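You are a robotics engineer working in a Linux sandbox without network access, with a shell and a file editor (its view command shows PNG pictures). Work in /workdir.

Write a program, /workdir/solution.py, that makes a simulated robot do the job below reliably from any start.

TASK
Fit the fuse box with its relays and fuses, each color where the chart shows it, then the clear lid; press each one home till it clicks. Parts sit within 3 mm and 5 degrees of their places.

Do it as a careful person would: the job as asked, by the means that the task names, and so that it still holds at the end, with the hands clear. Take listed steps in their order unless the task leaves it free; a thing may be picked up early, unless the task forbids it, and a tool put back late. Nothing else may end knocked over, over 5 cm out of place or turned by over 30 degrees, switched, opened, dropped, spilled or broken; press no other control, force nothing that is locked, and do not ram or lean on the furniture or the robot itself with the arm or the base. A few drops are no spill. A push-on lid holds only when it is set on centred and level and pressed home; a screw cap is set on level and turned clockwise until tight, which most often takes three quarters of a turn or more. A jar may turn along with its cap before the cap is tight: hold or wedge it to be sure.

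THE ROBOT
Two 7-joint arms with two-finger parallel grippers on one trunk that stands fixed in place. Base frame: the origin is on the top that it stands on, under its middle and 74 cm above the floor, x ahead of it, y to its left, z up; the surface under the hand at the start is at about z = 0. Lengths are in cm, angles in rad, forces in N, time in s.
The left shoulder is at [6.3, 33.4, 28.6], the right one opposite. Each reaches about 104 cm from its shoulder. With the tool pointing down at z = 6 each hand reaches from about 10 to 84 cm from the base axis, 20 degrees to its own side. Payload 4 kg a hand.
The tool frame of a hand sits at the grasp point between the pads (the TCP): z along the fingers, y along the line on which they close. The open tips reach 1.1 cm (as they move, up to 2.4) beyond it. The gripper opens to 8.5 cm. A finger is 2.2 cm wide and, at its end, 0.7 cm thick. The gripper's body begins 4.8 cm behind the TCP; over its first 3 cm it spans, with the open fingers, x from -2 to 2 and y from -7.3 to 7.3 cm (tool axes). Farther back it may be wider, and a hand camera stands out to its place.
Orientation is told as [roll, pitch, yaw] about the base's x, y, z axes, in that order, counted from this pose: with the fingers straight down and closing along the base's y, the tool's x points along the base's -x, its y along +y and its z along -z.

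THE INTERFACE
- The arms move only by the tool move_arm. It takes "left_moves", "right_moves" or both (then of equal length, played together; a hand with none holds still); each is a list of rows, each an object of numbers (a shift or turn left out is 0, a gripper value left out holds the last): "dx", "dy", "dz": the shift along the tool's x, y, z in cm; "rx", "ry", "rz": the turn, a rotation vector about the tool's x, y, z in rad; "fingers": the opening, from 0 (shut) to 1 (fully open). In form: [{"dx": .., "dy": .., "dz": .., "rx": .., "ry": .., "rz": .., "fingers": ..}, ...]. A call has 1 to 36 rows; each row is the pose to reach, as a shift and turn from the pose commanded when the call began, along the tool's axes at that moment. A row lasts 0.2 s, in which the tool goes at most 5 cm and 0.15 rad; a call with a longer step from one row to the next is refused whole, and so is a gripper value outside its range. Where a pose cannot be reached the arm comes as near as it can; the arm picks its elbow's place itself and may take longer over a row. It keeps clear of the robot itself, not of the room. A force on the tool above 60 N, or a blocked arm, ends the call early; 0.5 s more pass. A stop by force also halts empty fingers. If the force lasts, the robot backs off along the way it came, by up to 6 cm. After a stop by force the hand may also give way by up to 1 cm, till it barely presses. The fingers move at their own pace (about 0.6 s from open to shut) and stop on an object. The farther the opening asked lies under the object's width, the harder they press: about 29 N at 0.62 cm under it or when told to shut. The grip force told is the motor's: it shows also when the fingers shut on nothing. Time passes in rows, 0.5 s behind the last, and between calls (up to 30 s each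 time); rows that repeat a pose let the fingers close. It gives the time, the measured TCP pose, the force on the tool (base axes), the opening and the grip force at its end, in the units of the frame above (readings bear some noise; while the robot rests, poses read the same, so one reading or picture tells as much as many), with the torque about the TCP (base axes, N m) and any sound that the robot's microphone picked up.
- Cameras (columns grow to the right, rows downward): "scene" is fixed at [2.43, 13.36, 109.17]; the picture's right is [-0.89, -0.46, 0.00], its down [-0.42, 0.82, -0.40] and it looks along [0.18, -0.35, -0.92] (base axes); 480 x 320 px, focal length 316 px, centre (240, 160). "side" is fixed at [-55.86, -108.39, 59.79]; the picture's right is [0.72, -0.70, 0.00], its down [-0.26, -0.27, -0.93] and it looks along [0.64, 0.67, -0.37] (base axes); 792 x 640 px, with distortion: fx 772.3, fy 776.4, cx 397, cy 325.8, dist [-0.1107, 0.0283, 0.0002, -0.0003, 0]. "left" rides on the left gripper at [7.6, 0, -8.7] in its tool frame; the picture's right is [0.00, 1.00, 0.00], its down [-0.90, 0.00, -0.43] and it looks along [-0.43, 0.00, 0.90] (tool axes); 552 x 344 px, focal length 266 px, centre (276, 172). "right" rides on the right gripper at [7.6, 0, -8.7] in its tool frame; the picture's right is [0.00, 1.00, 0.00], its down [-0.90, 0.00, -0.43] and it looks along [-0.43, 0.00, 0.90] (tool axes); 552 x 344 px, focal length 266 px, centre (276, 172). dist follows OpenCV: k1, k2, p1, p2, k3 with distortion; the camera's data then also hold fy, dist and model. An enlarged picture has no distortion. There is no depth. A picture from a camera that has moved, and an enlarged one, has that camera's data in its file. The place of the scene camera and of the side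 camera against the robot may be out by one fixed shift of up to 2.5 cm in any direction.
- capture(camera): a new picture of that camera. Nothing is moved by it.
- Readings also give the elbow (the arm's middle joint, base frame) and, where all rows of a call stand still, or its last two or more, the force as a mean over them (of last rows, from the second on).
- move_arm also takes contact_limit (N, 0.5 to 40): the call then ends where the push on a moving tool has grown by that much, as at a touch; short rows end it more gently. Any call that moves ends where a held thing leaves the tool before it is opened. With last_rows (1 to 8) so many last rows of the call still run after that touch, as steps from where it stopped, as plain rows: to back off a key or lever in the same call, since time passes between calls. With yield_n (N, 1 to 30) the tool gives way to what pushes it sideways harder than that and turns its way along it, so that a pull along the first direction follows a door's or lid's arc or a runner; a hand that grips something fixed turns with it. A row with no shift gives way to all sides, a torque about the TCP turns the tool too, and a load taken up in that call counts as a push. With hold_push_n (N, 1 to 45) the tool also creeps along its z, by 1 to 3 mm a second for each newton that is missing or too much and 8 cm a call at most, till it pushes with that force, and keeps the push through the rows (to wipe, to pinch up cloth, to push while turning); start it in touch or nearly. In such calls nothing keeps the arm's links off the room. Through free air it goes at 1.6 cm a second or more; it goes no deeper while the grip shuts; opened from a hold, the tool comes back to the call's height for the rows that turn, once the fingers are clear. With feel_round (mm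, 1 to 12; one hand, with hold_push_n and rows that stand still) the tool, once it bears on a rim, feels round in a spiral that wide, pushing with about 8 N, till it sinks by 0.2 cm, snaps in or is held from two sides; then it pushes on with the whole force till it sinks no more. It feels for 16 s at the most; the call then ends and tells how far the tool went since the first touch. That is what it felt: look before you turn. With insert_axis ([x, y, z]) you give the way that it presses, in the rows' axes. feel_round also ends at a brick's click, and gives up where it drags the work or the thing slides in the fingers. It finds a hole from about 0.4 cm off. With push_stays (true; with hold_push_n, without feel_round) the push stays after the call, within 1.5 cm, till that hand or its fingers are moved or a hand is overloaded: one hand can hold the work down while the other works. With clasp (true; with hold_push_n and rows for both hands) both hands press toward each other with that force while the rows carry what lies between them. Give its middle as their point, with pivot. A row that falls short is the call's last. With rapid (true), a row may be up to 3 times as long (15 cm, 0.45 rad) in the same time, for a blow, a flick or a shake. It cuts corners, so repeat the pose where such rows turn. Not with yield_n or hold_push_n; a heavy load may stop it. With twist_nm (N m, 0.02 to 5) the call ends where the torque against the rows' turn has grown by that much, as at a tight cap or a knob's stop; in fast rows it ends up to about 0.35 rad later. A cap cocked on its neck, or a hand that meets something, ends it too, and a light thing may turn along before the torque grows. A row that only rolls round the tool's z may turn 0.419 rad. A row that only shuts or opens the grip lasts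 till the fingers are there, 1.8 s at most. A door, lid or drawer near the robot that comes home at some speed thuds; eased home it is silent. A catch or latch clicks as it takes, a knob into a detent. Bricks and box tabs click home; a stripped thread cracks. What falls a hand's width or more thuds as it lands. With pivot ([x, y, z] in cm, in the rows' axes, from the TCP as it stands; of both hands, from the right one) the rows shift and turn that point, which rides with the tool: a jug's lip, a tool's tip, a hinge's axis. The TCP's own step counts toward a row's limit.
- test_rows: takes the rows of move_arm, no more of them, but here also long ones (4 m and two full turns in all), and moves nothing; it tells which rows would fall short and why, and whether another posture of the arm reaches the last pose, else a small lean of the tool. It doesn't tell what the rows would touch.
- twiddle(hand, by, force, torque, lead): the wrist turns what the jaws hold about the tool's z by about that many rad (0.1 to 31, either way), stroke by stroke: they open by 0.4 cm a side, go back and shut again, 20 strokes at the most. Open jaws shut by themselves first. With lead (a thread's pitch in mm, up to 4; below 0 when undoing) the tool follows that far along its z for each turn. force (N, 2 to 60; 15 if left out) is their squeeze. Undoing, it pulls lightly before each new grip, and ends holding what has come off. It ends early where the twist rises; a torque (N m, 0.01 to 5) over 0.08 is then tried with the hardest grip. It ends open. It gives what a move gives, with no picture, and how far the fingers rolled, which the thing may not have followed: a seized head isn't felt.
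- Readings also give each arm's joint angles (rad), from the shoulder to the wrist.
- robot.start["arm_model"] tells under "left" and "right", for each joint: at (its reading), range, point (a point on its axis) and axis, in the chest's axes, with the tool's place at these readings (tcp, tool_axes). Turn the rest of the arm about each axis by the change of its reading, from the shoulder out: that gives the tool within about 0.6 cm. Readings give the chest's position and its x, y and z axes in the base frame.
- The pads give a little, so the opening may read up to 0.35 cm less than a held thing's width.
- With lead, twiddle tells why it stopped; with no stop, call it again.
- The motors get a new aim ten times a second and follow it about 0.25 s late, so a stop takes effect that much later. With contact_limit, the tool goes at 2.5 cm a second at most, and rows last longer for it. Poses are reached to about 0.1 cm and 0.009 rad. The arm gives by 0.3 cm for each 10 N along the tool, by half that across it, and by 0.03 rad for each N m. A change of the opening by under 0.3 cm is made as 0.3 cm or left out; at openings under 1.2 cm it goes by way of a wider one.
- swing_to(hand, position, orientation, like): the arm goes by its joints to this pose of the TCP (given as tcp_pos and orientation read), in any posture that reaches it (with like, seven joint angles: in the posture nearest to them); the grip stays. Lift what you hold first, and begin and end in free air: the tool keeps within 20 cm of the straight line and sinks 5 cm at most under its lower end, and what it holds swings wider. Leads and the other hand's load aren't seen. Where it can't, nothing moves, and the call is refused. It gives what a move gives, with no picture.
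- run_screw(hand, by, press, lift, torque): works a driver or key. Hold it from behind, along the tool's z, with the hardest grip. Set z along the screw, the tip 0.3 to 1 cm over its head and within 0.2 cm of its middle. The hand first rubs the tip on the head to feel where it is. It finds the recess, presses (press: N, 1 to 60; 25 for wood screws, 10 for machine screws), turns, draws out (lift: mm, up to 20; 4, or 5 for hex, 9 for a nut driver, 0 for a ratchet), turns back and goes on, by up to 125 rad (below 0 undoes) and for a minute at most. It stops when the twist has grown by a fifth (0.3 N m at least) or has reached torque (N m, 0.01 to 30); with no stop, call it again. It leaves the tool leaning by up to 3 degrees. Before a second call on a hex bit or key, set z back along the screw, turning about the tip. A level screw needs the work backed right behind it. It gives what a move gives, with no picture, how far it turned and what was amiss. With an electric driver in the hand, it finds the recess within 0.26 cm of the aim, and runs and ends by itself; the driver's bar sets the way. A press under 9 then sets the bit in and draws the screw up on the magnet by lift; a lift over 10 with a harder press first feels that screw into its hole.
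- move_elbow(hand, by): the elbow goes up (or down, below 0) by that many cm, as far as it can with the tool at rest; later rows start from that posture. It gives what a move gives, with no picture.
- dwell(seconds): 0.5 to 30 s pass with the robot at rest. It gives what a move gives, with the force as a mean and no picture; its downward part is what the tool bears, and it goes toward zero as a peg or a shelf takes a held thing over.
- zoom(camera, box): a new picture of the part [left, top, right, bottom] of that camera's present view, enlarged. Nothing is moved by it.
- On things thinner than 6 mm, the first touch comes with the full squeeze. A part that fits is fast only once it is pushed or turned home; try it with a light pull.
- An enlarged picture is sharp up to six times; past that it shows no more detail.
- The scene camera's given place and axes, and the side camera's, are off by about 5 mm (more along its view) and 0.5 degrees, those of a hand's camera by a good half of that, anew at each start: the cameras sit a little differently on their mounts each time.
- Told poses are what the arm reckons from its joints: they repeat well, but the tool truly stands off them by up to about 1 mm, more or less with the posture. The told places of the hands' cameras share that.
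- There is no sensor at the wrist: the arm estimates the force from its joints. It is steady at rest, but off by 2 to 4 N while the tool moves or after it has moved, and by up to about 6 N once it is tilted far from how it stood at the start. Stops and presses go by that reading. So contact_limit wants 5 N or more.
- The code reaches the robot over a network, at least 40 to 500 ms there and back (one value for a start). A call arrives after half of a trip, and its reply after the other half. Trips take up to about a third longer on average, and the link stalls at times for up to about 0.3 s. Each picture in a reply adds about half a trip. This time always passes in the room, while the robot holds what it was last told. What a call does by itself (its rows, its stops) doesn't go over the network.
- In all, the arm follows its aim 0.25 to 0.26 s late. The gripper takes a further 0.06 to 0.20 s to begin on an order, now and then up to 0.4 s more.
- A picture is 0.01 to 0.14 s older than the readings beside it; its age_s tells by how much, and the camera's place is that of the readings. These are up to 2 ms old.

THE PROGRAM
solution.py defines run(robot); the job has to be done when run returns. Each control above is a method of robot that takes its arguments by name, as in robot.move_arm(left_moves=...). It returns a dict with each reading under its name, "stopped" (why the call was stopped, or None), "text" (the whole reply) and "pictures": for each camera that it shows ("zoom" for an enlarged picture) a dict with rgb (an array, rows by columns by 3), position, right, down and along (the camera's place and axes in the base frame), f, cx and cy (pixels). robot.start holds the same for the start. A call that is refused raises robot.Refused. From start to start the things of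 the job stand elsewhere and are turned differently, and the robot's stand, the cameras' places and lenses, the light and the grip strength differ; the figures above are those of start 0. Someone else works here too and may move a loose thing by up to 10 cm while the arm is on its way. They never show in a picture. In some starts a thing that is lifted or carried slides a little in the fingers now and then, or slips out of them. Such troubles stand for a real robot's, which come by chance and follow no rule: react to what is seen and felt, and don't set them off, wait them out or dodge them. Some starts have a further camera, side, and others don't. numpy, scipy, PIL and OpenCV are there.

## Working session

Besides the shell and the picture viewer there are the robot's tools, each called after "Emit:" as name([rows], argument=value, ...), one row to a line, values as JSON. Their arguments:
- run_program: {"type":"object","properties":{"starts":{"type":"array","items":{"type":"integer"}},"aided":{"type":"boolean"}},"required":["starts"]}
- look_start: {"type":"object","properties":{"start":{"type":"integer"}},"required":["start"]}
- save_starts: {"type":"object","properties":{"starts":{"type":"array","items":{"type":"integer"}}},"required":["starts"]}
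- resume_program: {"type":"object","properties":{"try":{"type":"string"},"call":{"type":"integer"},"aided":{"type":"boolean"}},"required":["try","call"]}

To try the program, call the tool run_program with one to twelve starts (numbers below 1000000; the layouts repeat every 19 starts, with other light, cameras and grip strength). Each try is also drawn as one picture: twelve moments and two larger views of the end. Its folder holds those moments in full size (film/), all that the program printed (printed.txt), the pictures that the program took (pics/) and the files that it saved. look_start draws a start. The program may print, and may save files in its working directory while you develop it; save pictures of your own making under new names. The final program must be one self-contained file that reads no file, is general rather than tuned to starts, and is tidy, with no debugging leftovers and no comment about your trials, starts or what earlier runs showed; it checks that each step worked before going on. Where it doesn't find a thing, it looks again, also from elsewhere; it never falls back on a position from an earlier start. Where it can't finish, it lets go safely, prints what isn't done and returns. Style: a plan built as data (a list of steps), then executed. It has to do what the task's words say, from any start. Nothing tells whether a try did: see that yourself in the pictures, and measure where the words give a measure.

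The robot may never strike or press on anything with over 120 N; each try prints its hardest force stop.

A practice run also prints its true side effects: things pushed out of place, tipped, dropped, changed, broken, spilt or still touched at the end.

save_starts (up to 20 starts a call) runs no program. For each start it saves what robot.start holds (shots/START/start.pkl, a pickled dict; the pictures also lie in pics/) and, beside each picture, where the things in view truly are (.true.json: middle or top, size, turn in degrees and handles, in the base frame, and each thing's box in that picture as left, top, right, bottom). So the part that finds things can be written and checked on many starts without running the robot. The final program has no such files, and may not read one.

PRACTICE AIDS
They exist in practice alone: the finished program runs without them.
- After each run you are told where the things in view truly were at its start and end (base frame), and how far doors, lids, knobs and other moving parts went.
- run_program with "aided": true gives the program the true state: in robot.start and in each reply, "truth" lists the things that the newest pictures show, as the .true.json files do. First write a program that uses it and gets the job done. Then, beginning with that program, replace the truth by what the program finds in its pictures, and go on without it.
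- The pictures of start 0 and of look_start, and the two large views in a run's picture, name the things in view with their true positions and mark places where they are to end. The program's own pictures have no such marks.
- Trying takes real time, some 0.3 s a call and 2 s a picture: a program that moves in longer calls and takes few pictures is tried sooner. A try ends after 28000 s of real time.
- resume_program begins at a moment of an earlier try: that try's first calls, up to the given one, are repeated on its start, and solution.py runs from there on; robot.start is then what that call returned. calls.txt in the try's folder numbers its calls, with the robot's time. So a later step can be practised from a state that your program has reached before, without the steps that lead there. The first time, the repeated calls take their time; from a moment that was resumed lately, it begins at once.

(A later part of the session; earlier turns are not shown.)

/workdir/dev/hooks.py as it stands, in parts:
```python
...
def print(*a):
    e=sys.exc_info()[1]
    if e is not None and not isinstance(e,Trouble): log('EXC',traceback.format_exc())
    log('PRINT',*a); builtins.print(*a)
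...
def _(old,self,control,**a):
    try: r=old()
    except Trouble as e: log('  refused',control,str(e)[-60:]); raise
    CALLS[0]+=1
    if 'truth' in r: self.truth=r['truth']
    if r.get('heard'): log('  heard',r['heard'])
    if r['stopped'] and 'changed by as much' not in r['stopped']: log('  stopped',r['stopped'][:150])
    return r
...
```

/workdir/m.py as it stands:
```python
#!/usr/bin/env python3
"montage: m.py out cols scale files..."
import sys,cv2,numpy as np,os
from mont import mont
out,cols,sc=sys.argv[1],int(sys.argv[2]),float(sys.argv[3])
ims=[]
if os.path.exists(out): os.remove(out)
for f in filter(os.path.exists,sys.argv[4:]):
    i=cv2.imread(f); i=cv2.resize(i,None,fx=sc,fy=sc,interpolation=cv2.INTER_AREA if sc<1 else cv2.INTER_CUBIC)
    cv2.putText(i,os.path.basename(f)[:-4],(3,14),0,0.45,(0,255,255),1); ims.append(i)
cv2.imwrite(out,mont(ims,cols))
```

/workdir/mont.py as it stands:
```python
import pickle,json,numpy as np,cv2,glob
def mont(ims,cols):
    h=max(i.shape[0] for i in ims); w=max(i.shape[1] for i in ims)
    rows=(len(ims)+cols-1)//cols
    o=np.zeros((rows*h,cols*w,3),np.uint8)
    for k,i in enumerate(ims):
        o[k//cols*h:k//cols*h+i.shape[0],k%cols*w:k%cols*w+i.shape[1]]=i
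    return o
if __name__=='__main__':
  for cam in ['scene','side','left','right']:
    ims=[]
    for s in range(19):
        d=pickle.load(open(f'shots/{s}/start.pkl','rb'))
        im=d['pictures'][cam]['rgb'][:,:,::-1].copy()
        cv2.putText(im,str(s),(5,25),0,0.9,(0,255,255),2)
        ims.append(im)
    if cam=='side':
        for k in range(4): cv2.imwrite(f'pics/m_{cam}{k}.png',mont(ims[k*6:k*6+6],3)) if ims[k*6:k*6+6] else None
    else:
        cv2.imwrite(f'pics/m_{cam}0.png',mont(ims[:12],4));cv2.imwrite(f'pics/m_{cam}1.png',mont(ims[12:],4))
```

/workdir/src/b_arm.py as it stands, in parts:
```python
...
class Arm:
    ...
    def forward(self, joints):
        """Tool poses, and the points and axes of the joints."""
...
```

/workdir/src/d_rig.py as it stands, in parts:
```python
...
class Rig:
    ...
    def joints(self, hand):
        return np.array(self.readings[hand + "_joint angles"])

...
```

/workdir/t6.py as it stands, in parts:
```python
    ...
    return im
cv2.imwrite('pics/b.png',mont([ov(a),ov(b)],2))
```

```bash
cd /workdir; cut -c1-200 runs/015_start1/log.txt | grep -v "lower 8\|lower 5\|heard snap" | sed -n '1,130p'
```

```text
[0 0s 0r] STEP fold the arms
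[5 19s 8r] STEP find the box and the chart
[6 19s 13r] STEP measure the box with the left hand
[21 51s 34r] left [23.81 -7.92] -90.00841488194662 [  8.31  -1.24 -56.32  -0.19  -0.36   0.48]
[21 51s 34r] STEP measure the box with the right hand
[38 98s 61r] right [23.75 -8.1 ] -89.95901334666621 [ 12.46  -5.67 -43.94  -0.03  -0.33  -0.03]
[38 98s 61r] STEP read the chart
[44 108s 68r] ['gray', 'orange', 'white', 'gray', 'green', 'pink', 'red', 'blue', 'yellow', 'blue', 'pink', 'yellow', 'red', 'green'] [ 48.2  -18.04] -92.50669035369737
[44 108s 68r] STEP find the parts
[49 121s 77r]   note new [('red', 27.8, -27.8, 0.8), ('pink', 2.0, -22.1, 0.8), ('yellow', 14.4, -21.2, 0.8), ('yellow', 34.1, -11.5, 0.8), ('orange', 11.5, -16.5, 1.4)] gone [] moved []
[50 121s 78r]   note new [('gray', 6.4, 7.2, 1.4), ('black', 39.0, 16.1, 4.9)] gone [] moved []
[51 121s 79r]   note new [('red', 20.4, -42.4, 0.8), ('pink', 19.1, -37.0, 0.8), ('blue', 32.2, -35.7, 0.8), ('green', 23.4, -49.0, 0.8)] gone [] moved []
[52 121s 79r]   note new [('white', 17.2, 21.2, 1.4), ('gray', 2.3, 16.2, 1.4)] gone [] moved []
[56 121s 81r]   note new [('blue', 39.9, -48.3, 0.8)] gone [] moved []
[58 121s 82r]   note new [('green', 30.4, -55.5, 0.8)] gone [] moved []
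[63 121s 84r] STEP fit socket 1
[67 138s 92r]   measure gray fit=0.62 certain=True | true gray relay d=[-0.04 -0.12  0.  ] zz=1.000 xx=1.000 tilt=90
[67 138s 92r] MOVE gray relay [6.56 8.01 1.2 ] right -> [18.  12.   1.2] side cost 6.0 slant 0.25 w 3.5999999999999996
[72 146s 98r]   measure gray fit=0.65 certain=True | true gray relay d=[-0.03 -0.13  0.  ] zz=1.000 xx=1.000 tilt=90
[76 154s 103r] PRINT fit socket 1: the fingers did not close on the gray relay
[79 158s 107r]   note new [('gray', 6.4, 13.7, 1.4)] gone [('gray', 6.6, 8.0, 1.2)] moved []
[79 158s 107r] PRINT fit socket 1: the gray relay is not where it was
[82 160s 110r]   measure gray fit=0.61 certain=True | true gray relay d=[-0.1  -0.15  0.  ] zz=1.000 xx=1.000 tilt=90
[82 160s 114r] MOVE gray relay [ 6.49 13.69  1.2 ] right -> [18.  12.   1.2] side cost 3.8 slant 0.00 w 3.0
[85 170s 119r]   note new [('yellow', 15.6, -21.9, 0.8)] gone [] moved []
[86 170s 120r]   measure gray fit=0.73 certain=True | true gray relay d=[-0.07 -0.17  0.  ] zz=1.000 xx=1.000 tilt=90
[92 185s 130r]   note new [('blue', -11.1, 29.5, 0.8)] gone [] moved []
[96 195s 137r] MOVE gray relay [18.  12.   1.2] left -> [12.   15.    2.33] up cost 5.5 slant 0.87 w 3.0
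[101 215s 146r]   note new [('red', -10.4, 23.8, 0.8)] gone [] moved []
[102 215s 147r]   measure gray fit=0.79 certain=True | true gray relay d=[-0.13  0.08  0.  ] zz=1.000 xx=1.000 tilt=90
[106 223s 151r]   refused swing_to swing_to was refused: it found no way there; nothing moved
[113 242s 165r] MOVE gray relay [12.   15.    2.33] right -> [28.45 -0.9   5.3 ] up cost 2.9 slant 0.00 w 3.0
[119 256s 171r]   note new [('white', -12.9, 23.7, 1.4)] gone [] moved []
[120 256s 172r]   measure gray fit=0.80 certain=True | true gray relay d=[-0.01 -0.13  0.  ] zz=1.000 xx=-1.000 tilt=0
[126 269s 180r]   note new [('yellow', 17.8, -17.9, 4.8)] gone [] moved []
[127 269s 181r]   box [0.01 0.03] 0.02  | true gray relay d=[-0.04 -0.05  0.  ] zz=1.000 xx=1.000 tilt=0
[127 269s 181r] PRINT fit socket 1: something loose lies on the box
[129 272s 184r]   note new [] gone [('yellow', 17.8, -17.9, 4.8)] moved []
[135 287s 193r]   note new [('gray', 38.6, 28.0, 1.4)] gone [] moved []
[136 287s 194r]   measure gray fit=0.73 certain=True | true gray relay d=[-0.06 -0.12  0.  ] zz=1.000 xx=-1.000 tilt=0
[136 287s 194r] MOVE gray relay [17.94 11.88  2.33] right -> [28.45 -0.9   5.3 ] up cost 2.3 slant 0.00 w 3.0
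[140 295s 198r]   measure gray fit=0.80 certain=True | true gray relay d=[-0.07 -0.12  0.  ] zz=1.000 xx=-1.000 tilt=0
[147 313s 211r]   box [-0.01  0.01] -0.05  | true gray relay d=[-0.   -0.02 -0.05] zz=1.000 xx=-1.000 tilt=0
[149 319s 215r]   lower 6 h=0.97 calls=1
[150 322s 218r]   stopped stopped in row 2 (right hand): it sank and bears again, or is held from two sides; the commanded pose is now the measured one
[150 322s 218r]   push 24 went [-0.01  0.15  0.96] z 7.07 w 2.99 True
[152 325s 220r] STEP fit socket 2
[154 328s 222r]   note new [('green', 23.6, -47.3, 0.8)] gone [] moved []
[155 328s 222r]   measure orange fit=0.55 certain=True | true orange relay d=[-0.06 -0.05  0.  ] zz=1.000 xx=1.000 tilt=90
[155 328s 224r] MOVE orange relay [ 11.78 -15.7    1.2 ] left -> [18.  12.   1.2] side cost 6.5 slant 0.25 w 3.5999999999999996
[162 351s 236r]   measure orange fit=0.64 certain=True | true orange relay d=[0.06 0.09 0.  ] zz=1.000 xx=1.000 tilt=90
[168 362s 243r]   note new [('blue', -10.2, 14.9, 0.8)] gone [] moved []
[172 372s 251r] MOVE orange relay [18.  12.   1.2] left -> [12.   15.    2.33] up cost 5.4 slant 0.78 w 3.0
[176 390s 260r]   measure orange fit=0.78 certain=True | true orange relay d=[-0.09  0.13  0.  ] zz=1.000 xx=1.000 tilt=90
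[180 397s 265r]   refused swing_to swing_to was refused: it found no way there; nothing moved
[187 417s 278r] MOVE orange relay [12.   15.    2.33] right -> [28.45 -5.7   5.3 ] up cost 2.9 slant 0.00 w 3.0
[194 432s 285r]   measure orange fit=0.75 certain=True | true orange relay d=[-0.07 -0.06  0.  ] zz=1.000 xx=-1.000 tilt=0
[201 445s 294r]   box [-0.   -0.01] 0.03  | true orange relay d=[-0.    0.02 -0.11] zz=1.000 xx=1.000 tilt=0
[203 452s 297r]   lower 6 h=0.65 calls=1
[204 455s 300r]   stopped stopped in row 2 (right hand): it sank and bears again, or is held from two sides; the commanded pose is now the measured one
[204 455s 300r]   push 24 went [ 0.03 -0.06  0.75] z 7.07 w 2.99 True
[206 458s 302r] STEP fit socket 3
[208 463s 305r]   note new [('red', -11.2, 29.0, 0.8)] gone [('red', -10.4, 23.8, 0.8), ('white', -12.8, 23.6, 1.4), ('blue', -10.2, 14.9, 0.8)] moved []
[209 463s 306r]   measure white fit=0.63 certain=True | true white relay d=[-0.14 -0.13  0.  ] zz=1.000 xx=1.000 tilt=90
[209 463s 307r] MOVE white relay [17.3  22.07  1.2 ] left -> [15.   15.    2.33] up cost 5.2 slant 0.87 w 3.0
[214 486s 318r]   note new [('blue', -10.3, 23.2, 0.8), ('gray', 18.4, -7.5, 5.4)] gone [] moved []
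[215 486s 319r]   measure white fit=0.69 certain=True | true white relay d=[-0.19  0.    0.  ] zz=1.000 xx=1.000 tilt=90
[219 494s 323r]   refused swing_to swing_to was refused: it found no way there; nothing moved
[229 518s 338r]   measure gray fit=0.00 certain=False False
[232 523s 342r]   measure gray fit=0.00 certain=False False
[232 523s 342r] PRINT fit socket 3: the gray relay is not to be made out
[232 523s 342r] MOVE white relay [15.   15.    2.33] right -> [ 28.45 -10.5    5.3 ] up cost 3.0 slant 0.00 w 3.0
[238 544s 351r]   note new [('gray', -8.6, 26.8, 1.4)] gone [] moved []
[239 544s 352r]   measure white fit=0.79 certain=True | true white relay d=[ 0.   -0.16  0.  ] zz=1.000 xx=-1.000 tilt=0
[246 556s 362r]   box [0.   0.02] -0.05  | true white relay d=[-0.    0.03 -0.01] zz=1.000 xx=1.000 tilt=0
[248 563s 366r]   lower 6 h=0.74 calls=1
[249 571s 373r]   stopped stopped in row 2 (right hand): it sank and bears again, or is held from two sides; the commanded pose is now the measured one
[249 571s 373r]   push 24 went [-0.07 -0.13  0.61] z 7.23 w 2.99 True
[251 574s 374r] STEP fit socket 4
[254 583s 380r]   measure gray fit=0.60 certain=True | true gray relay d=[-0.09 -0.07  0.  ] zz=1.000 xx=1.000 tilt=90
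[254 583s 380r] MOVE gray relay [ 2.39 17.03  1.2 ] right -> [18.  15.   1.2] side cost 3.2 slant 0.25 w 3.0
[257 592s 384r]   note new [] gone [('blue', -10.3, 23.2, 0.8)] moved []
[258 592s 385r]   measure gray fit=0.59 certain=True | true gray relay d=[-0.09 -0.06  0.  ] zz=1.000 xx=1.000 tilt=90
[268 613s 398r] MOVE gray relay [18.  15.   1.2] right -> [12.   15.    2.33] up cost 4.3 slant 0.78 w 3.0
[271 621s 403r]   note new [('blue', -10.3, 10.5, 0.8)] gone [] moved []
[272 621s 404r]   measure gray fit=0.65 certain=True | true gray relay d=[-0.02 -0.12  0.  ] zz=1.000 xx=1.000 tilt=90
[282 649s 423r] MOVE gray relay [12.   15.    2.33] right -> [ 28.46 -15.3    5.3 ] up cost 1.8 slant 0.00 w 3.0
[285 654s 426r]   note new [] gone [('blue', -10.3, 10.5, 0.8)] moved []
[286 654s 427r]   measure gray fit=0.78 certain=True | true gray relay d=[-0.01 -0.08  0.  ] zz=1.000 xx=-1.000 tilt=0
[292 666s 435r]   note new [('gray', 38.5, -36.6, 1.4)] gone [] moved []
[293 666s 436r]   box [-0.02  0.01] -0.05  | true gray relay d=[-0.05  0.    0.03] zz=1.000 xx=1.000 tilt=0
[295 673s 439r]   lower 6 h=0.80 calls=1
[296 676s 442r]   stopped stopped in row 2 (right hand): it sank and bears again, or is held from two sides; the commanded pose is now the measured one
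[296 676s 442r]   push 24 went [ 0.05 -0.02  0.76] z 7.12 w 2.99 True
[298 679s 444r] STEP fit socket 5
[301 683s 447r]   measure green fit=0.63 certain=True | true green fuse d=[-0.02 -0.08  0.  ] zz=1.000 xx=1.000 tilt=90
[301 683s 449r] MOVE green fuse [ 23.98 -48.68   0.7 ] right -> [21.  15.   0.7] side cost 6.7 slant 0.40 w 2.9
[305 689s 453r]   measure green fit=0.82 certain=False | true green fuse d=[-0.05 -0.07  0.  ] zz=-1.000 xx=-1.000 tilt=90
[309 695s 456r] PRINT fit socket 5: the fingers did not close on the green fuse
[313 700s 460r]   measure green fit=0.74 certain=True | true green fuse d=[-0.01 -0.06  0.  ] zz=1.000 xx=1.000 tilt=90
[316 704s 464r]   measure green fit=0.69 certain=False | true green fuse d=[-0.02 -0.13  0.  ] zz=-1.000 xx=-1.000 tilt=90
[319 707s 467r]   measure green fit=0.70 certain=True | true green fuse d=[-0.01 -0.11  0.  ] zz=1.000 xx=1.000 tilt=90
[319 707s 468r] MOVE green fuse [ 23.99 -48.76   0.7 ] right -> [15.   15.    1.45] up cost 4.3 slant 0.87 w 1.7
[323 722s 476r]   measure green fit=0.76 certain=True | true green fuse d=[-0.   -0.07  0.  ] zz=1.000 xx=1.000 tilt=90
[336 754s 497r] MOVE green fuse [15.   15.    1.45] right -> [23.75 -0.9   4.25] up cost 1.6 slant 0.00 w 1.7
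[340 760s 501r]   measure green fit=0.78 certain=True | true green fuse d=[-0.05 -0.07 -0.05] zz=1.000 xx=-1.000 tilt=0
[346 770s 507r]   note new [('yellow', 17.1, -17.6, 4.8)] gone [] moved []
[347 770s 508r]   box [-0.03 -0.  ] 0.05  | true green fuse d=[ 0.03  0.02 -0.06] zz=1.000 xx=1.000 tilt=0
[347 770s 508r] PRINT fit socket 5: something loose lies on the box
[356 785s 518r]   measure yellow fit=0.00 certain=False False
[359 787s 521r]   measure yellow fit=0.00 certain=False False
[359 787s 521r] PRINT fit socket 5: the yellow fuse is not to be made out
[362 791s 524r]   measure green fit=0.72 certain=True | true green fuse d=[-0.04 -0.16 -0.05] zz=1.000 xx=-1.000 tilt=0
[362 791s 524r] MOVE green fuse [17.96 14.84  1.45] right -> [23.75 -0.9   4.25] up cost 2.5 slant 0.00 w 1.7
[366 798s 529r]   measure green fit=0.80 certain=True | true green fuse d=[-0.01 -0.13 -0.05] zz=1.000 xx=-1.000 tilt=0
[373 814s 541r]   box [ 0.   -0.03] -0.03  | true green fuse d=[-0.04  0.03 -0.02] zz=1.000 xx=-1.000 tilt=0
[375 818s 544r]   lower 6 h=1.03 calls=1
[376 822s 547r]   stopped stopped in row 2 (right hand): it sank and bears again, or is held from two sides; the commanded pose is now the measured one
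[376 822s 547r]   push 24 went [0.03 0.19 1.05] z 6.76 w 1.69 True
[378 825s 548r] STEP fit socket 6
[380 828s 550r]   note new [('gray', 11.9, -80.2, 1.4)] gone [] moved []
[381 828s 551r]   measure pink fit=0.77 certain=True | true pink fuse d=[-0.03 -0.04  0.  ] zz=1.000 xx=1.000 tilt=90
[381 828s 551r] MOVE pink fuse [  2.27 -21.54   0.7 ] right -> [12.   15.    1.45] up cost 6.2 slant 0.97 w 1.7
[385 846s 560r]   note new [('gray', -11.1, -8.3, 1.4)] gone [] moved []
[386 846s 561r]   measure pink fit=0.76 certain=True | true pink fuse d=[ 0.02 -0.09  0.  ] zz=1.000 xx=1.000 tilt=90
[397 869s 577r]   note new [('gray', -8.0, 16.3, 1.4)] gone [] moved []
[401 877s 581r] MOVE pink fuse [12.   15.    1.45] right -> [23.75 -4.5   4.25] up cost 1.6 slant 0.00 w 1.7
[404 884s 585r]   note new [('blue', -11.0, 24.5, 0.8)] gone [] moved []
[405 884s 585r]   measure pink fit=0.82 certain=True | true pink fuse d=[-0.01 -0.08 -0.05] zz=1.000 xx=-1.000 tilt=0
[411 894s 591r]   note new [('yellow', 17.3, -18.1, 4.8)] gone [] moved []
```

View /workdir/runs/015_start1/film.png

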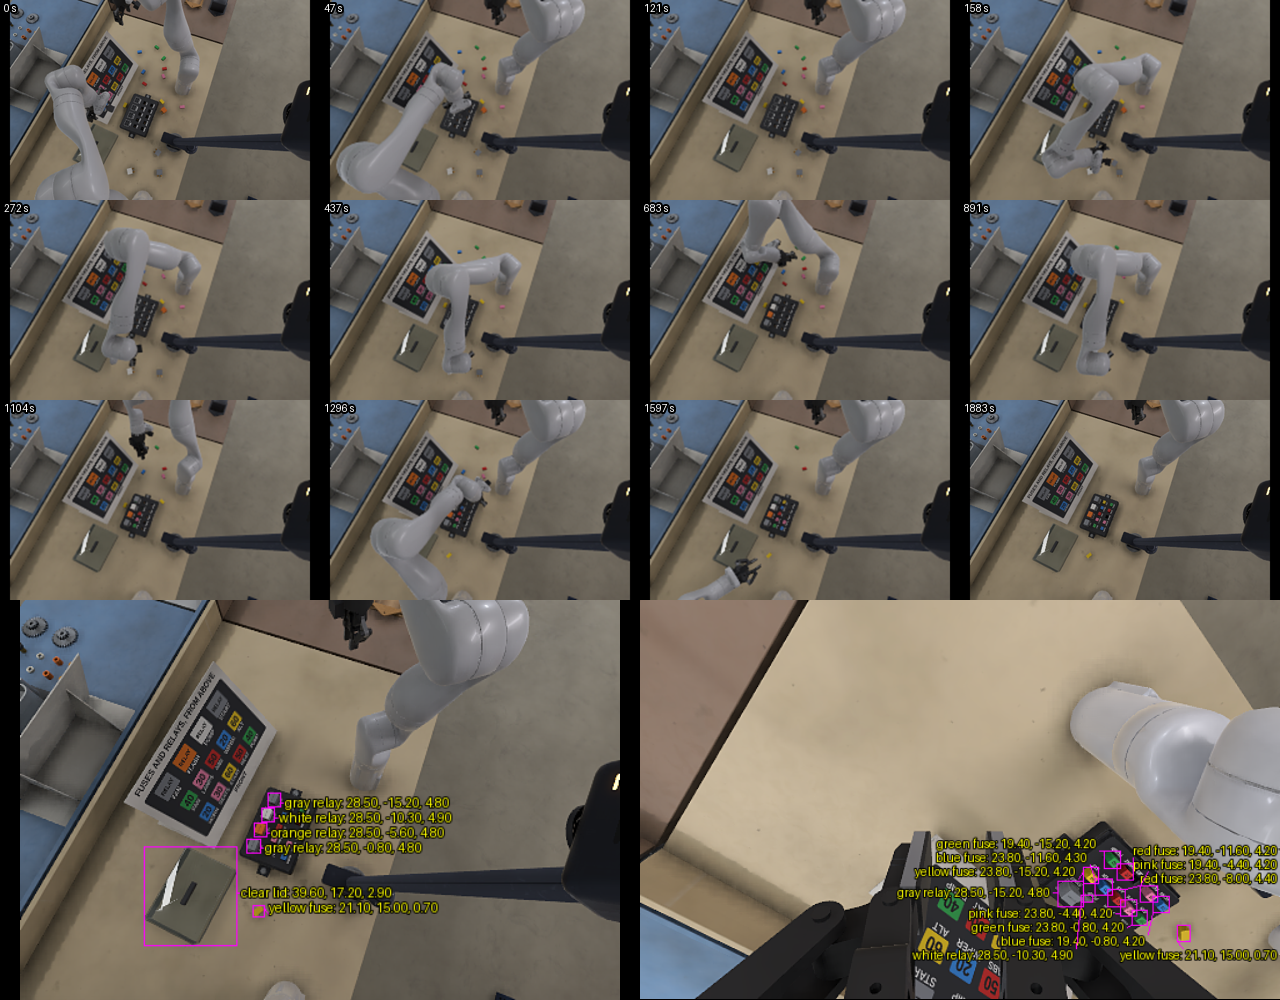

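```bash
cd /workdir && sed -i "s/if r\['stopped'\] and 'changed by as much' not in r\['stopped'\]/if r['stopped'] and 'changed by as much' not in r['stopped'] and 'sank and bears' not in r['stopped']/" dev/hooks.py; cut -c1-170 runs/015_start1/log.txt | grep -v "lower 8\|lower 5\|heard snap\|sank and\|  note \|  measure\|  box\|refused" | sed -n '66,150p'; echo; cut -c1-170 runs/015_start4/log.txt | grep -v "lower 8\|lower 5\|heard snap\|sank and" | sed -n '14,60p'
```

```text
[511 1081s 724r] MOVE blue fuse [ 32.75 -34.98   0.7 ] right -> [15.   15.    1.45] up cost 4.7 slant 0.72 w 1.7
[516 1092s 729r] PRINT fit socket 8: the blue fuse is not to be made out
[524 1104s 739r] MOVE blue fuse [ 32.74 -34.96   0.7 ] right -> [15.   15.    1.45] up cost 4.7 slant 0.72 w 1.7
[529 1116s 744r] PRINT fit socket 8: the blue fuse is not to be made out
[534 1124s 751r] MOVE blue fuse [ 40.52 -47.7    0.7 ] right -> [21.  15.   0.7] side cost 3.5 slant 0.00 w 1.7
[552 1167s 776r] MOVE blue fuse [21.  15.   0.7] right -> [ 9.   15.    1.45] up cost 5.1 slant 0.78 w 1.7
[566 1201s 796r] MOVE blue fuse [ 9.   15.    1.45] right -> [ 23.76 -11.7    4.25] up cost 2.4 slant 0.00 w 1.7
[579 1223s 810r]   lower 6 h=0.65 calls=1
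[580 1231s 816r]   push 24 went [-0.09 -0.08  0.69] z 6.75 w 1.73 True
[582 1234s 817r] STEP fit socket 9
[585 1237s 821r] MOVE yellow fuse [ 34.6  -10.71   0.7 ] right -> [21.  15.   0.7] side cost 4.5 slant 0.00 w 2.9
[606 1282s 848r] MOVE yellow fuse [ 14.71 -20.48   0.7 ] left -> [18.   9.   0.7] side cost 6.1 slant 0.25 w 2.9
[622 1318s 872r] MOVE yellow fuse [ 14.68 -20.47   0.7 ] left -> [12.  15.   0.7] side cost 5.9 slant 0.25 w 2.9
[625 1327s 877r] PRINT fit socket 9: the yellow fuse is not where it was
[625 1327s 879r] MOVE yellow fuse [18.   9.   0.7] left -> [12.   15.    1.45] up cost 6.2 slant 0.87 w 1.7
[641 1364s 905r] MOVE yellow fuse [12.   15.    1.45] right -> [ 23.76 -15.3    4.25] up cost 5.2 slant 0.00 w 1.7
[657 1393s 927r]   lower 6 h=1.05 calls=1
[658 1397s 931r]   push 24 went [ 0.08 -0.12  1.05] z 6.8 w 1.69 True
[660 1400s 933r] STEP fit socket 10
[667 1418s 943r]   stopped stopped (left hand): the force on the tool passed its limit at 60 N (the readings are from after the stop); the commanded pose is now the measu
[667 1418s 943r] PRINT fit socket 10: the left hand did not get there: stopped (left hand): the force on the tool passed its limit at 60 N (the readings are from after th
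[668 1420s 945r]   stopped stopped (left hand): the force on the tool passed its limit at 61 N (the readings are from after the stop); the commanded pose is now the measu
[668 1420s 945r] PRINT fit socket 10: the left hand did not get there: stopped (left hand): the force on the tool passed its limit at 61 N (the readings are from after th
[669 1421s 945r]   stopped stopped (left hand): the force on the tool passed its limit at 60 N (the readings are from after the stop); the commanded pose is now the measu
[669 1421s 945r] PRINT fit socket 10: the left hand did not get there: stopped (left hand): the force on the tool passed its limit at 60 N (the readings are from after th
[670 1423s 947r]   stopped stopped (left hand): the force on the tool passed its limit at 60 N (the readings are from after the stop); the commanded pose is now the measu
[670 1423s 947r] PRINT fit socket 10: the left hand did not get there: stopped (left hand): the force on the tool passed its limit at 60 N (the readings are from after th
[671 1424s 948r]   stopped stopped (left hand): the force on the tool passed its limit at 60 N (the readings are from after the stop); the commanded pose is now the measu
[671 1424s 948r] PRINT fit socket 10: the left hand did not get there: stopped (left hand): the force on the tool passed its limit at 60 N (the readings are from after th
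[672 1426s 949r]   stopped stopped (left hand): the force on the tool passed its limit at 62 N (the readings are from after the stop); the commanded pose is now the measu
[672 1426s 949r] PRINT fit socket 10: the left hand did not get there: stopped (left hand): the force on the tool passed its limit at 62 N (the readings are from after th
[676 1431s 954r] MOVE blue fuse [ 32.75 -35.     0.7 ] right -> [12.   15.    1.45] up cost 4.4 slant 0.78 w 1.7
[692 1464s 982r] MOVE blue fuse [12.   15.    1.45] right -> [19.35 -0.9   4.25] up cost 1.4 slant 0.00 w 1.7
[705 1483s 999r]   lower 6 h=0.79 calls=1
[706 1487s 1002r]   push 24 went [-0.01 -0.05  0.8 ] z 6.82 w 1.69 True
[708 1489s 1004r] STEP fit socket 11
[711 1493s 1008r] MOVE pink fuse [ 19.62 -36.47   0.7 ] right -> [12.   15.    1.45] up cost 4.2 slant 0.87 w 1.7
[728 1526s 1034r] MOVE pink fuse [12.   15.    1.45] right -> [19.35 -4.5   4.25] up cost 1.8 slant 0.00 w 1.7
[741 1546s 1052r]   lower 6 h=1.03 calls=1
[742 1550s 1056r]   push 24 went [ 0.07 -0.08  1.06] z 6.79 w 1.69 True
[744 1553s 1057r] STEP fit socket 12
[744 1553s 1058r] MOVE yellow fuse [21.  15.   0.7] left -> [15.   15.    1.45] up cost 5.8 slant 0.87 w 1.7
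[748 1571s 1069r]   stopped stopped (left hand): the arm was blocked (upper arm on something outside); the commanded pose is now the measured one
[748 1571s 1069r] PRINT fit socket 12: the left hand did not get there: stopped (left hand): the arm was blocked (upper arm on something outside); the commanded pose is n
[748 1571s 1070r] MOVE yellow fuse [21.  15.   0.7] left -> [15.   15.    1.45] up cost 4.3 slant 0.87 w 1.7
[750 1575s 1072r]   stopped stopped (left hand): the arm was blocked (upper arm on something outside); the commanded pose is now the measured one
[750 1575s 1072r] PRINT fit socket 12: the left hand did not get there: stopped (left hand): the arm was blocked (upper arm on something outside); the commanded pose is n
[750 1575s 1073r] MOVE yellow fuse [21.  15.   0.7] left -> [15.   15.    1.45] up cost 4.3 slant 0.87 w 1.7
[752 1580s 1076r]   stopped stopped (left hand): the arm was blocked (upper arm on something outside); the commanded pose is now the measured one
[752 1580s 1076r] PRINT fit socket 12: the left hand did not get there: stopped (left hand): the arm was blocked (upper arm on something outside); the commanded pose is n
[752 1580s 1077r] MOVE yellow fuse [21.  15.   0.7] left -> [15.   15.    1.45] up cost 4.3 slant 0.87 w 1.7
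[754 1583s 1079r]   stopped stopped (left hand): the arm was blocked (upper arm on something outside); the commanded pose is now the measured one
[754 1583s 1079r] PRINT fit socket 12: the left hand did not get there: stopped (left hand): the arm was blocked (upper arm on something outside); the commanded pose is n
[754 1583s 1080r] MOVE yellow fuse [21.  15.   0.7] left -> [15.   15.    1.45] up cost 4.3 slant 0.87 w 1.7
[756 1586s 1082r]   stopped stopped (left hand): the arm was blocked (upper arm on something outside); the commanded pose is now the measured one
[756 1586s 1082r] PRINT fit socket 12: the left hand did not get there: stopped (left hand): the arm was blocked (upper arm on something outside); the commanded pose is n
[756 1586s 1083r] MOVE yellow fuse [21.  15.   0.7] left -> [15.   15.    1.45] up cost 4.3 slant 0.87 w 1.7
[758 1590s 1084r]   stopped stopped (left hand): the arm was blocked (upper arm on something outside); the commanded pose is now the measured one
[758 1590s 1084r] PRINT fit socket 12: the left hand did not get there: stopped (left hand): the arm was blocked (upper arm on something outside); the commanded pose is n
[758 1590s 1085r] MOVE yellow fuse [21.  15.   0.7] left -> [15.   15.    1.45] up cost 4.3 slant 0.87 w 1.7
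[760 1594s 1088r]   stopped stopped (left hand): the arm was blocked (upper arm on something outside); the commanded pose is now the measured one
[760 1594s 1088r] PRINT fit socket 12: the left hand did not get there: stopped (left hand): the arm was blocked (upper arm on something outside); the commanded pose is n
[760 1594s 1090r] MOVE yellow fuse [21.  15.   0.7] left -> [15.   15.    1.45] up cost 4.3 slant 0.87 w 1.7
[762 1598s 1092r]   stopped stopped (left hand): the arm was blocked (upper arm on something outside); the commanded pose is now the measured one
[762 1598s 1092r] PRINT fit socket 12: the left hand did not get there: stopped (left hand): the arm was blocked (upper arm on something outside); the commanded pose is n
[762 1598s 1092r] STEP fit socket 13
[770 1618s 1108r] MOVE red fuse [ 20.86 -41.79   0.7 ] right -> [18.  21.   0.7] side cost 6.5 slant 0.50 w 1.7
[786 1648s 1130r] MOVE red fuse [18.  21.   0.7] left -> [  9.   -15.     1.45] up cost 6.1 slant 0.97 w 1.7
[804 1699s 1166r] MOVE red fuse [  9.   -15.     1.45] left -> [ 19.36 -11.7    4.25] up cost 1.7 slant 0.00 w 1.7
[817 1717s 1181r]   lower 6 h=0.78 calls=1
[818 1720s 1184r]   push 24 went [-0.    0.02  0.78] z 6.82 w 1.69 True
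[820 1723s 1186r] STEP fit socket 14
[823 1732s 1194r] MOVE green fuse [ 31.07 -54.76   0.7 ] right -> [ 24.   -27.     1.45] up cost 8.1 slant 0.78 w 1.7
[840 1775s 1222r] MOVE green fuse [ 24.   -27.     1.45] left -> [ 19.36 -15.3    4.25] up cost 2.5 slant 0.00 w 1.7
[856 1806s 1244r]   lower 6 h=0.82 calls=1
[857 1809s 1247r]   push 24 went [ 0.02 -0.01  0.82] z 6.81 w 1.73 True
[859 1812s 1248r] STEP fit what is left
[859 1812s 1250r] MOVE yellow fuse [21.  15.   0.7] left -> [15.   15.    1.45] up cost 5.3 slant 0.87 w 1.7
[862 1827s 1257r]   stopped stopped (left hand): the arm was blocked (upper arm on something outside); the commanded pose is now the measured one
[862 1827s 1257r] PRINT fit what is left: the left hand did not get there: stopped (left hand): the arm was blocked (upper arm on something outside); the commanded pose i
[862 1827s 1258r] MOVE yellow fuse [21.  15.   0.7] left -> [15.   15.    1.45] up cost 4.3 slant 0.87 w 1.7
[864 1831s 1260r]   stopped stopped (left hand): the arm was blocked (upper arm on something outside); the commanded pose is now the measured one
[864 1831s 1260r] PRINT fit what is left: the left hand did not get there: stopped (left hand): the arm was blocked (upper arm on something outside); the commanded pose i
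[864 1831s 1262r] MOVE yellow fuse [21.  15.   0.7] left -> [15.   15.    1.45] up cost 4.3 slant 0.87 w 1.7
[866 1835s 1264r]   stopped stopped (left hand): the arm was blocked (upper arm on something outside); the commanded pose is now the measured one

[66 144s 94r]   note new [('black', 50.1, 60.9, 4.9)] gone [] moved []
[76 155s 100r]   note new [('gray', 25.3, 61.2, 1.4)] gone [] moved []
[78 157s 102r]   note new [('gray', 44.4, -18.5, 1.4), ('gray', 21.7, -13.9, 1.4), ('white', -5.2, 59.0, 1.4)] gone [] moved []
[80 160s 104r]   note new [('orange', 12.8, 64.8, 1.4)] gone [('white', -5.2, 59.0, 1.4)] moved []
[80 160s 104r] STEP fit socket 1
[83 164s 108r]   measure gray fit=0.55 certain=True | true gray relay d=[-0.   -0.08  0.  ] zz=1.000 xx=1.000 tilt=90
[83 164s 108r] MOVE gray relay [23.13 49.83  1.2 ] left -> [30.    6.    2.33] up cost 3.8 slant 0.87 w 3.0
[86 170s 112r]   note new [('red', -5.0, 60.9, 0.8), ('blue', -5.7, 53.1, 0.8)] gone [] moved []
[87 170s 113r]   measure gray fit=0.66 certain=True | true gray relay d=[-0.  -0.1  0. ] zz=1.000 xx=1.000 tilt=90
[91 178s 117r] PRINT fit socket 1: the fingers did not close on the gray relay
[94 182s 120r]   note new [] gone [('gray', 23.1, 49.8, 1.2)] moved []
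[94 182s 120r] PRINT fit socket 1: the gray relay is not where it was
[96 184s 121r]   note new [('gray', 30.0, 45.3, 1.4)] gone [] moved []
[97 184s 122r]   measure gray fit=0.48 certain=True | true gray relay d=[-0.05 -0.04  0.  ] zz=1.000 xx=1.000 tilt=90
[100 186s 125r]   measure gray fit=0.54 certain=True | true gray relay d=[-0.  -0.1  0. ] zz=1.000 xx=1.000 tilt=90
[100 186s 126r] MOVE gray relay [29.65 45.68  1.2 ] left -> [39.  45.   1.2] side cost 4.0 slant 0.00 w 3.0
[104 195s 131r]   measure gray fit=0.58 certain=True | true gray relay d=[ 0.04 -0.09  0.  ] zz=1.000 xx=1.000 tilt=90
[114 217s 145r] MOVE gray relay [39.  45.   1.2] left -> [39.   45.    2.33] up cost 3.9 slant 0.87 w 3.0
[118 231s 153r]   measure gray fit=0.71 certain=True | true gray relay d=[ 0.09 -0.1   0.  ] zz=1.000 xx=1.000 tilt=90
[129 259s 172r] MOVE gray relay [39.   45.    2.33] left -> [33.5  34.26  5.3 ] up cost 1.4 slant 0.00 w 3.0
[133 264s 176r]   measure gray fit=0.75 certain=True | true gray relay d=[ 0.05 -0.11  0.  ] zz=1.000 xx=-1.000 tilt=0
[140 276s 185r]   box [-0.    0.01] 0.03  | true gray relay d=[ 0.15  0.01 -0.01] zz=1.000 xx=1.000 tilt=0
[142 282s 189r]   lower 6 h=0.75 calls=1
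[143 293s 198r]   push 24 went [ 0.01 -0.09  0.76] z 7.11 w 3.0 True
[145 296s 200r] STEP fit socket 2
[147 302s 204r]   note new [] gone [('red', -5.0, 60.9, 0.8), ('blue', -5.7, 53.1, 0.8)] moved []
[148 302s 205r]   measure orange fit=0.69 certain=True | true orange relay d=[ 0.01 -0.02  0.  ] zz=1.000 xx=1.000 tilt=90
[148 302s 206r] MOVE orange relay [12.74 64.89  1.2 ] left -> [30.    6.    2.33] up cost 4.1 slant 0.78 w 3.0
[151 308s 209r]   note new [('blue', -9.0, 76.2, 0.8)] gone [] moved []
[152 308s 210r]   measure orange fit=0.66 certain=True | true orange relay d=[ 0.02 -0.03  0.  ] zz=1.000 xx=1.000 tilt=90
[160 325s 221r]   note new [('green', 16.1, 16.0, 0.8)] gone [] moved []
[164 335s 228r] MOVE orange relay [30.    6.    2.33] left -> [33.49 29.46  5.3 ] up cost 1.4 slant 0.00 w 3.0
[167 340s 230r]   note new [('gray', 28.6, -27.0, 1.4)] gone [] moved []
[168 340s 231r]   measure orange fit=0.67 certain=True | true orange relay d=[ 0.04 -0.01  0.  ] zz=1.000 xx=-1.000 tilt=0
[168 340s 231r]   COLOUR orange -> None
[168 340s 231r] PRINT fit socket 2: the orange relay is not to be made out
[170 342s 233r]   note new [('red', -4.9, 26.6, 0.8)] gone [] moved []
[171 342s 234r]   measure orange fit=0.73 certain=True | true orange relay d=[0.05 0.01 0.  ] zz=1.000 xx=-1.000 tilt=0
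[171 342s 234r]   COLOUR orange -> None
[174 346s 237r]   measure orange fit=0.43 certain=False | true orange relay d=[-0.18  0.23 -1.05] zz=-1.000 xx=-1.000 tilt=0
[174 346s 237r]   COLOUR orange -> None
[174 346s 237r] PRINT fit socket 2: the orange relay is not to be made out
[178 354s 241r]   note new [('orange', 30.1, 6.0, 1.4)] gone [] moved []
[181 354s 243r]   note new [] gone [('red', -4.9, 26.6, 0.8)] moved []
[183 354s 244r]   note new [] gone [('gray', 44.4, -18.5, 1.4), ('gray', 21.7, -13.9, 1.4), ('gray', 28.6, -27.0, 1.4)] moved []
[196 368s 254r]   measure orange fit=0.68 certain=True | true orange relay d=[ 0.03 -0.06  0.  ] zz=1.000 xx=-1.000 tilt=0
[196 368s 254r]   COLOUR orange -> None
```

```bash
cd /workdir && cat > t25.py <<'EOF'
from t16 import *
import types
m=types.ModuleType('<run_path>'); m.__dict__.update(globals()); sys.modules['<run_path>']=m
def ST(run,n): return pickle.load(open(f'runs/{run}/state{n:04d}.pkl','rb'))[1]
if __name__=='__main__':
    job=ST('015_start1',762); rig=job.rig
    T,P,_=rig.arms['left'].forward(rig.joints('left')); print(rig.joints('left'),T[0,:3,3],P[0],rig.arms['left'].shoulder,rig.arms['right'].shoulder)
EOF
python t25.py; grep -n "" runs/015_start1/calls.txt | sed -n '660,668p' | tr '\n' ';'; cut -c1-200 runs/015_start1/log.txt | grep -A8 "STEP fit socket 10"; ls shots/*/pics/*side.png | tr '\n' ' '; cat ov.txt | head -5 | cut -c1-400; python m.py pics/a.png 2 1 shots/1/pics/000_side.png runs/015_start1/pics/000_scene.png shots/1/pics/000_left.png shots/1/pics/000_right.png
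```

```text
[-0.7    0.827 -0.607  2.285 -0.302  0.735  2.532] [24.504 21.126  8.947] [[ 5.997 33.012 15.75 ]
 [ 5.654 33.427 28.58 ]
 [17.077 43.89  42.833]
 [29.061 53.307 57.34 ]
 [34.017 45.049 38.843]
 [36.469 41.121 29.317]
 [30.006 30.299 18.302]] [ 5.997 33.012 28.58 ] [  6.023 -32.988  28.58 ]
660:660 1399.7 s move_arm;661:661 1402.7 s swing_to;662:662 1408.7 s swing_to;663:663 1408.8 s capture;664:664 1409.1 s zoom;665:665 1413.0 s swing_to;666:666 1416.5 s swing_to;667:667 1417.9 s swing_to;668:668 1419.5 s swing_to;[660 1400s 933r] STEP fit socket 10
[664 1409s 939r]   measure blue fit=0.00 certain=False False
[667 1418s 943r]   stopped stopped (left hand): the force on the tool passed its limit at 60 N (the readings are from after the stop); the commanded pose is now the measured one
[667 1418s 943r] PRINT fit socket 10: the left hand did not get there: stopped (left hand): the force on the tool passed its limit at 60 N (the readings are from after the stop); the commanded pose is
[668 1420s 945r]   stopped stopped (left hand): the force on the tool passed its limit at 61 N (the readings are from after the stop); the commanded pose is now the measured one
[668 1420s 945r] PRINT fit socket 10: the left hand did not get there: stopped (left hand): the force on the tool passed its limit at 61 N (the readings are from after the stop); the commanded pose is
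[669 1421s 945r]   stopped stopped (left hand): the force on the tool passed its limit at 60 N (the readings are from after the stop); the commanded pose is now the measured one
[669 1421s 945r] PRINT fit socket 10: the left hand did not get there: stopped (left hand): the force on the tool passed its limit at 60 N (the readings are from after the stop); the commanded pose is
[670 1423s 947r]   stopped stopped (left hand): the force on the tool passed its limit at 60 N (the readings are from after the stop); the commanded pose is now the measured one
shots/0/pics/000_side.png shots/1/pics/000_side.png shots/10/pics/000_side.png shots/11/pics/000_side.png shots/12/pics/000_side.png shots/13/pics/000_side.png shots/14/pics/000_side.png shots/15/pics/000_side.png shots/16/pics/000_side.png shots/17/pics/000_side.png shots/18/pics/000_side.png shots/2/pics/000_side.png shots/3/pics/000_side.png shots/4/pics/000_side.png shots/5/pics/000_side.png shots/6/pics/000_side.png shots/7/pics/000_side.png shots/8/pics/000_side.png shots/9/pics/000_side.png == 0 [54.11, -5.07, 34.48] [35.32, -51.79, 35.93] [0.0, 0.0, 0.0] [-0.0, -0.0, 28.58] [6.0, 33.0, -12.83] [6.0, -33.0, -12.83] {'scene': ((320, 480), 315.8, False), 'right': ((344, 552), 266.0, False), 'left': ((344, 552), 266.0, False), 'side': ((640, 792), 772.3, True)} [  2.43  13.36 109.17]
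    blue fuse [16.8, -57.3, 0.7] [1.7, 1.4, 2.9] -128.0 90 {}
    blue fuse [44.5, -45.3, 0.7] [1.7, 1.4, 2.9] 147.0 90 {}
    clear lid [35.7, 22.1, 2.9] [21.6, 15.6, 5.8] -107.0 0 {}
    fuse chart [60.1, -13.0, 13.3] [42.0, 19.3, 26.5] -94.0 0 {}
```

View /workdir/pics/a.png

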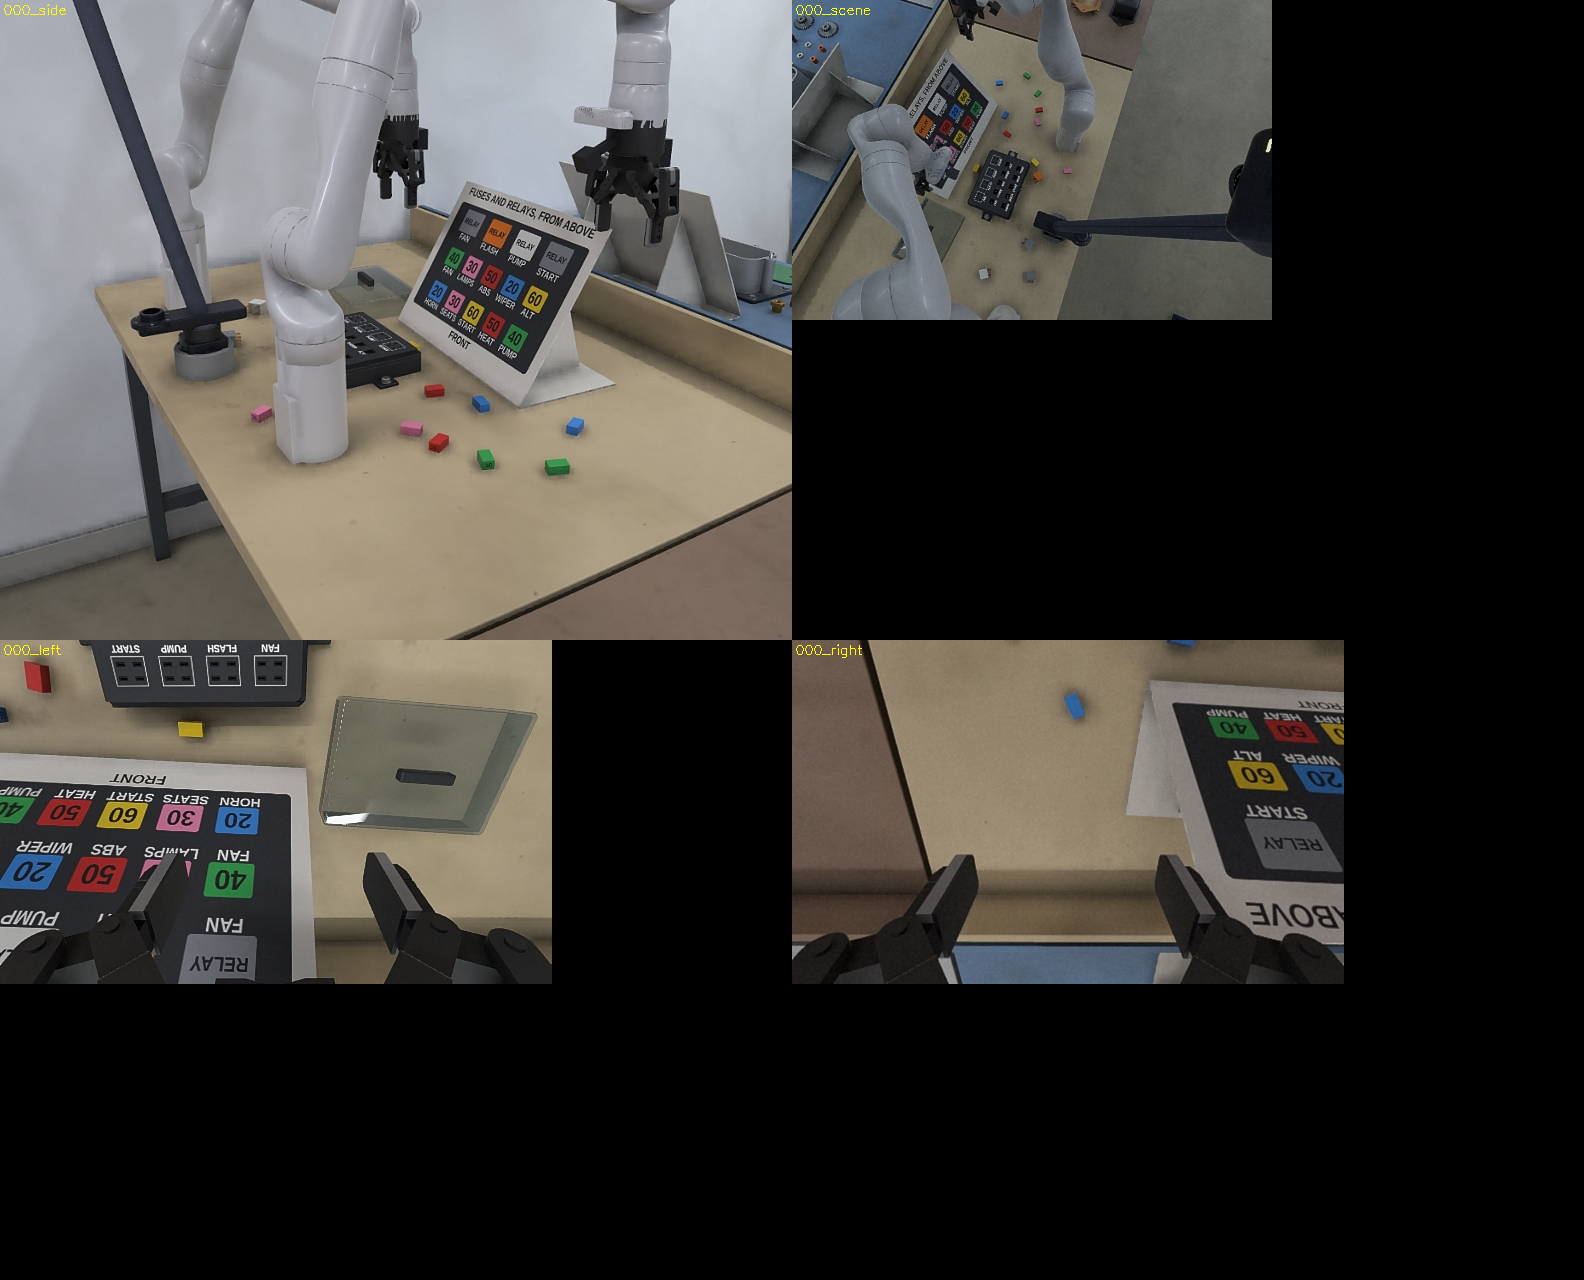

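```bash
cd /workdir && python - <<'EOF'
from ld import *
ims=[]
for s in range(19):
    im=cv2.imread(f'shots/{s}/pics/000_side.png'); im=cv2.resize(im,None,fx=.42,fy=.42,interpolation=cv2.INTER_AREA); cv2.putText(im,str(s),(3,18),0,.7,(0,255,255),2); ims.append(im)
cv2.imwrite('pics/a.png',mont(ims,5))
ims=[]
for s in range(19):
    im=cv2.imread(f'shots/{s}/pics/000_scene.png'); im=cv2.resize(im,None,fx=.8,fy=.8,interpolation=cv2.INTER_AREA); cv2.putText(im,str(s),(3,18),0,.7,(0,255,255),2); ims.append(im)
cv2.imwrite('pics/b.png',mont(ims,4))
EOF
```

```text
(no output)
```

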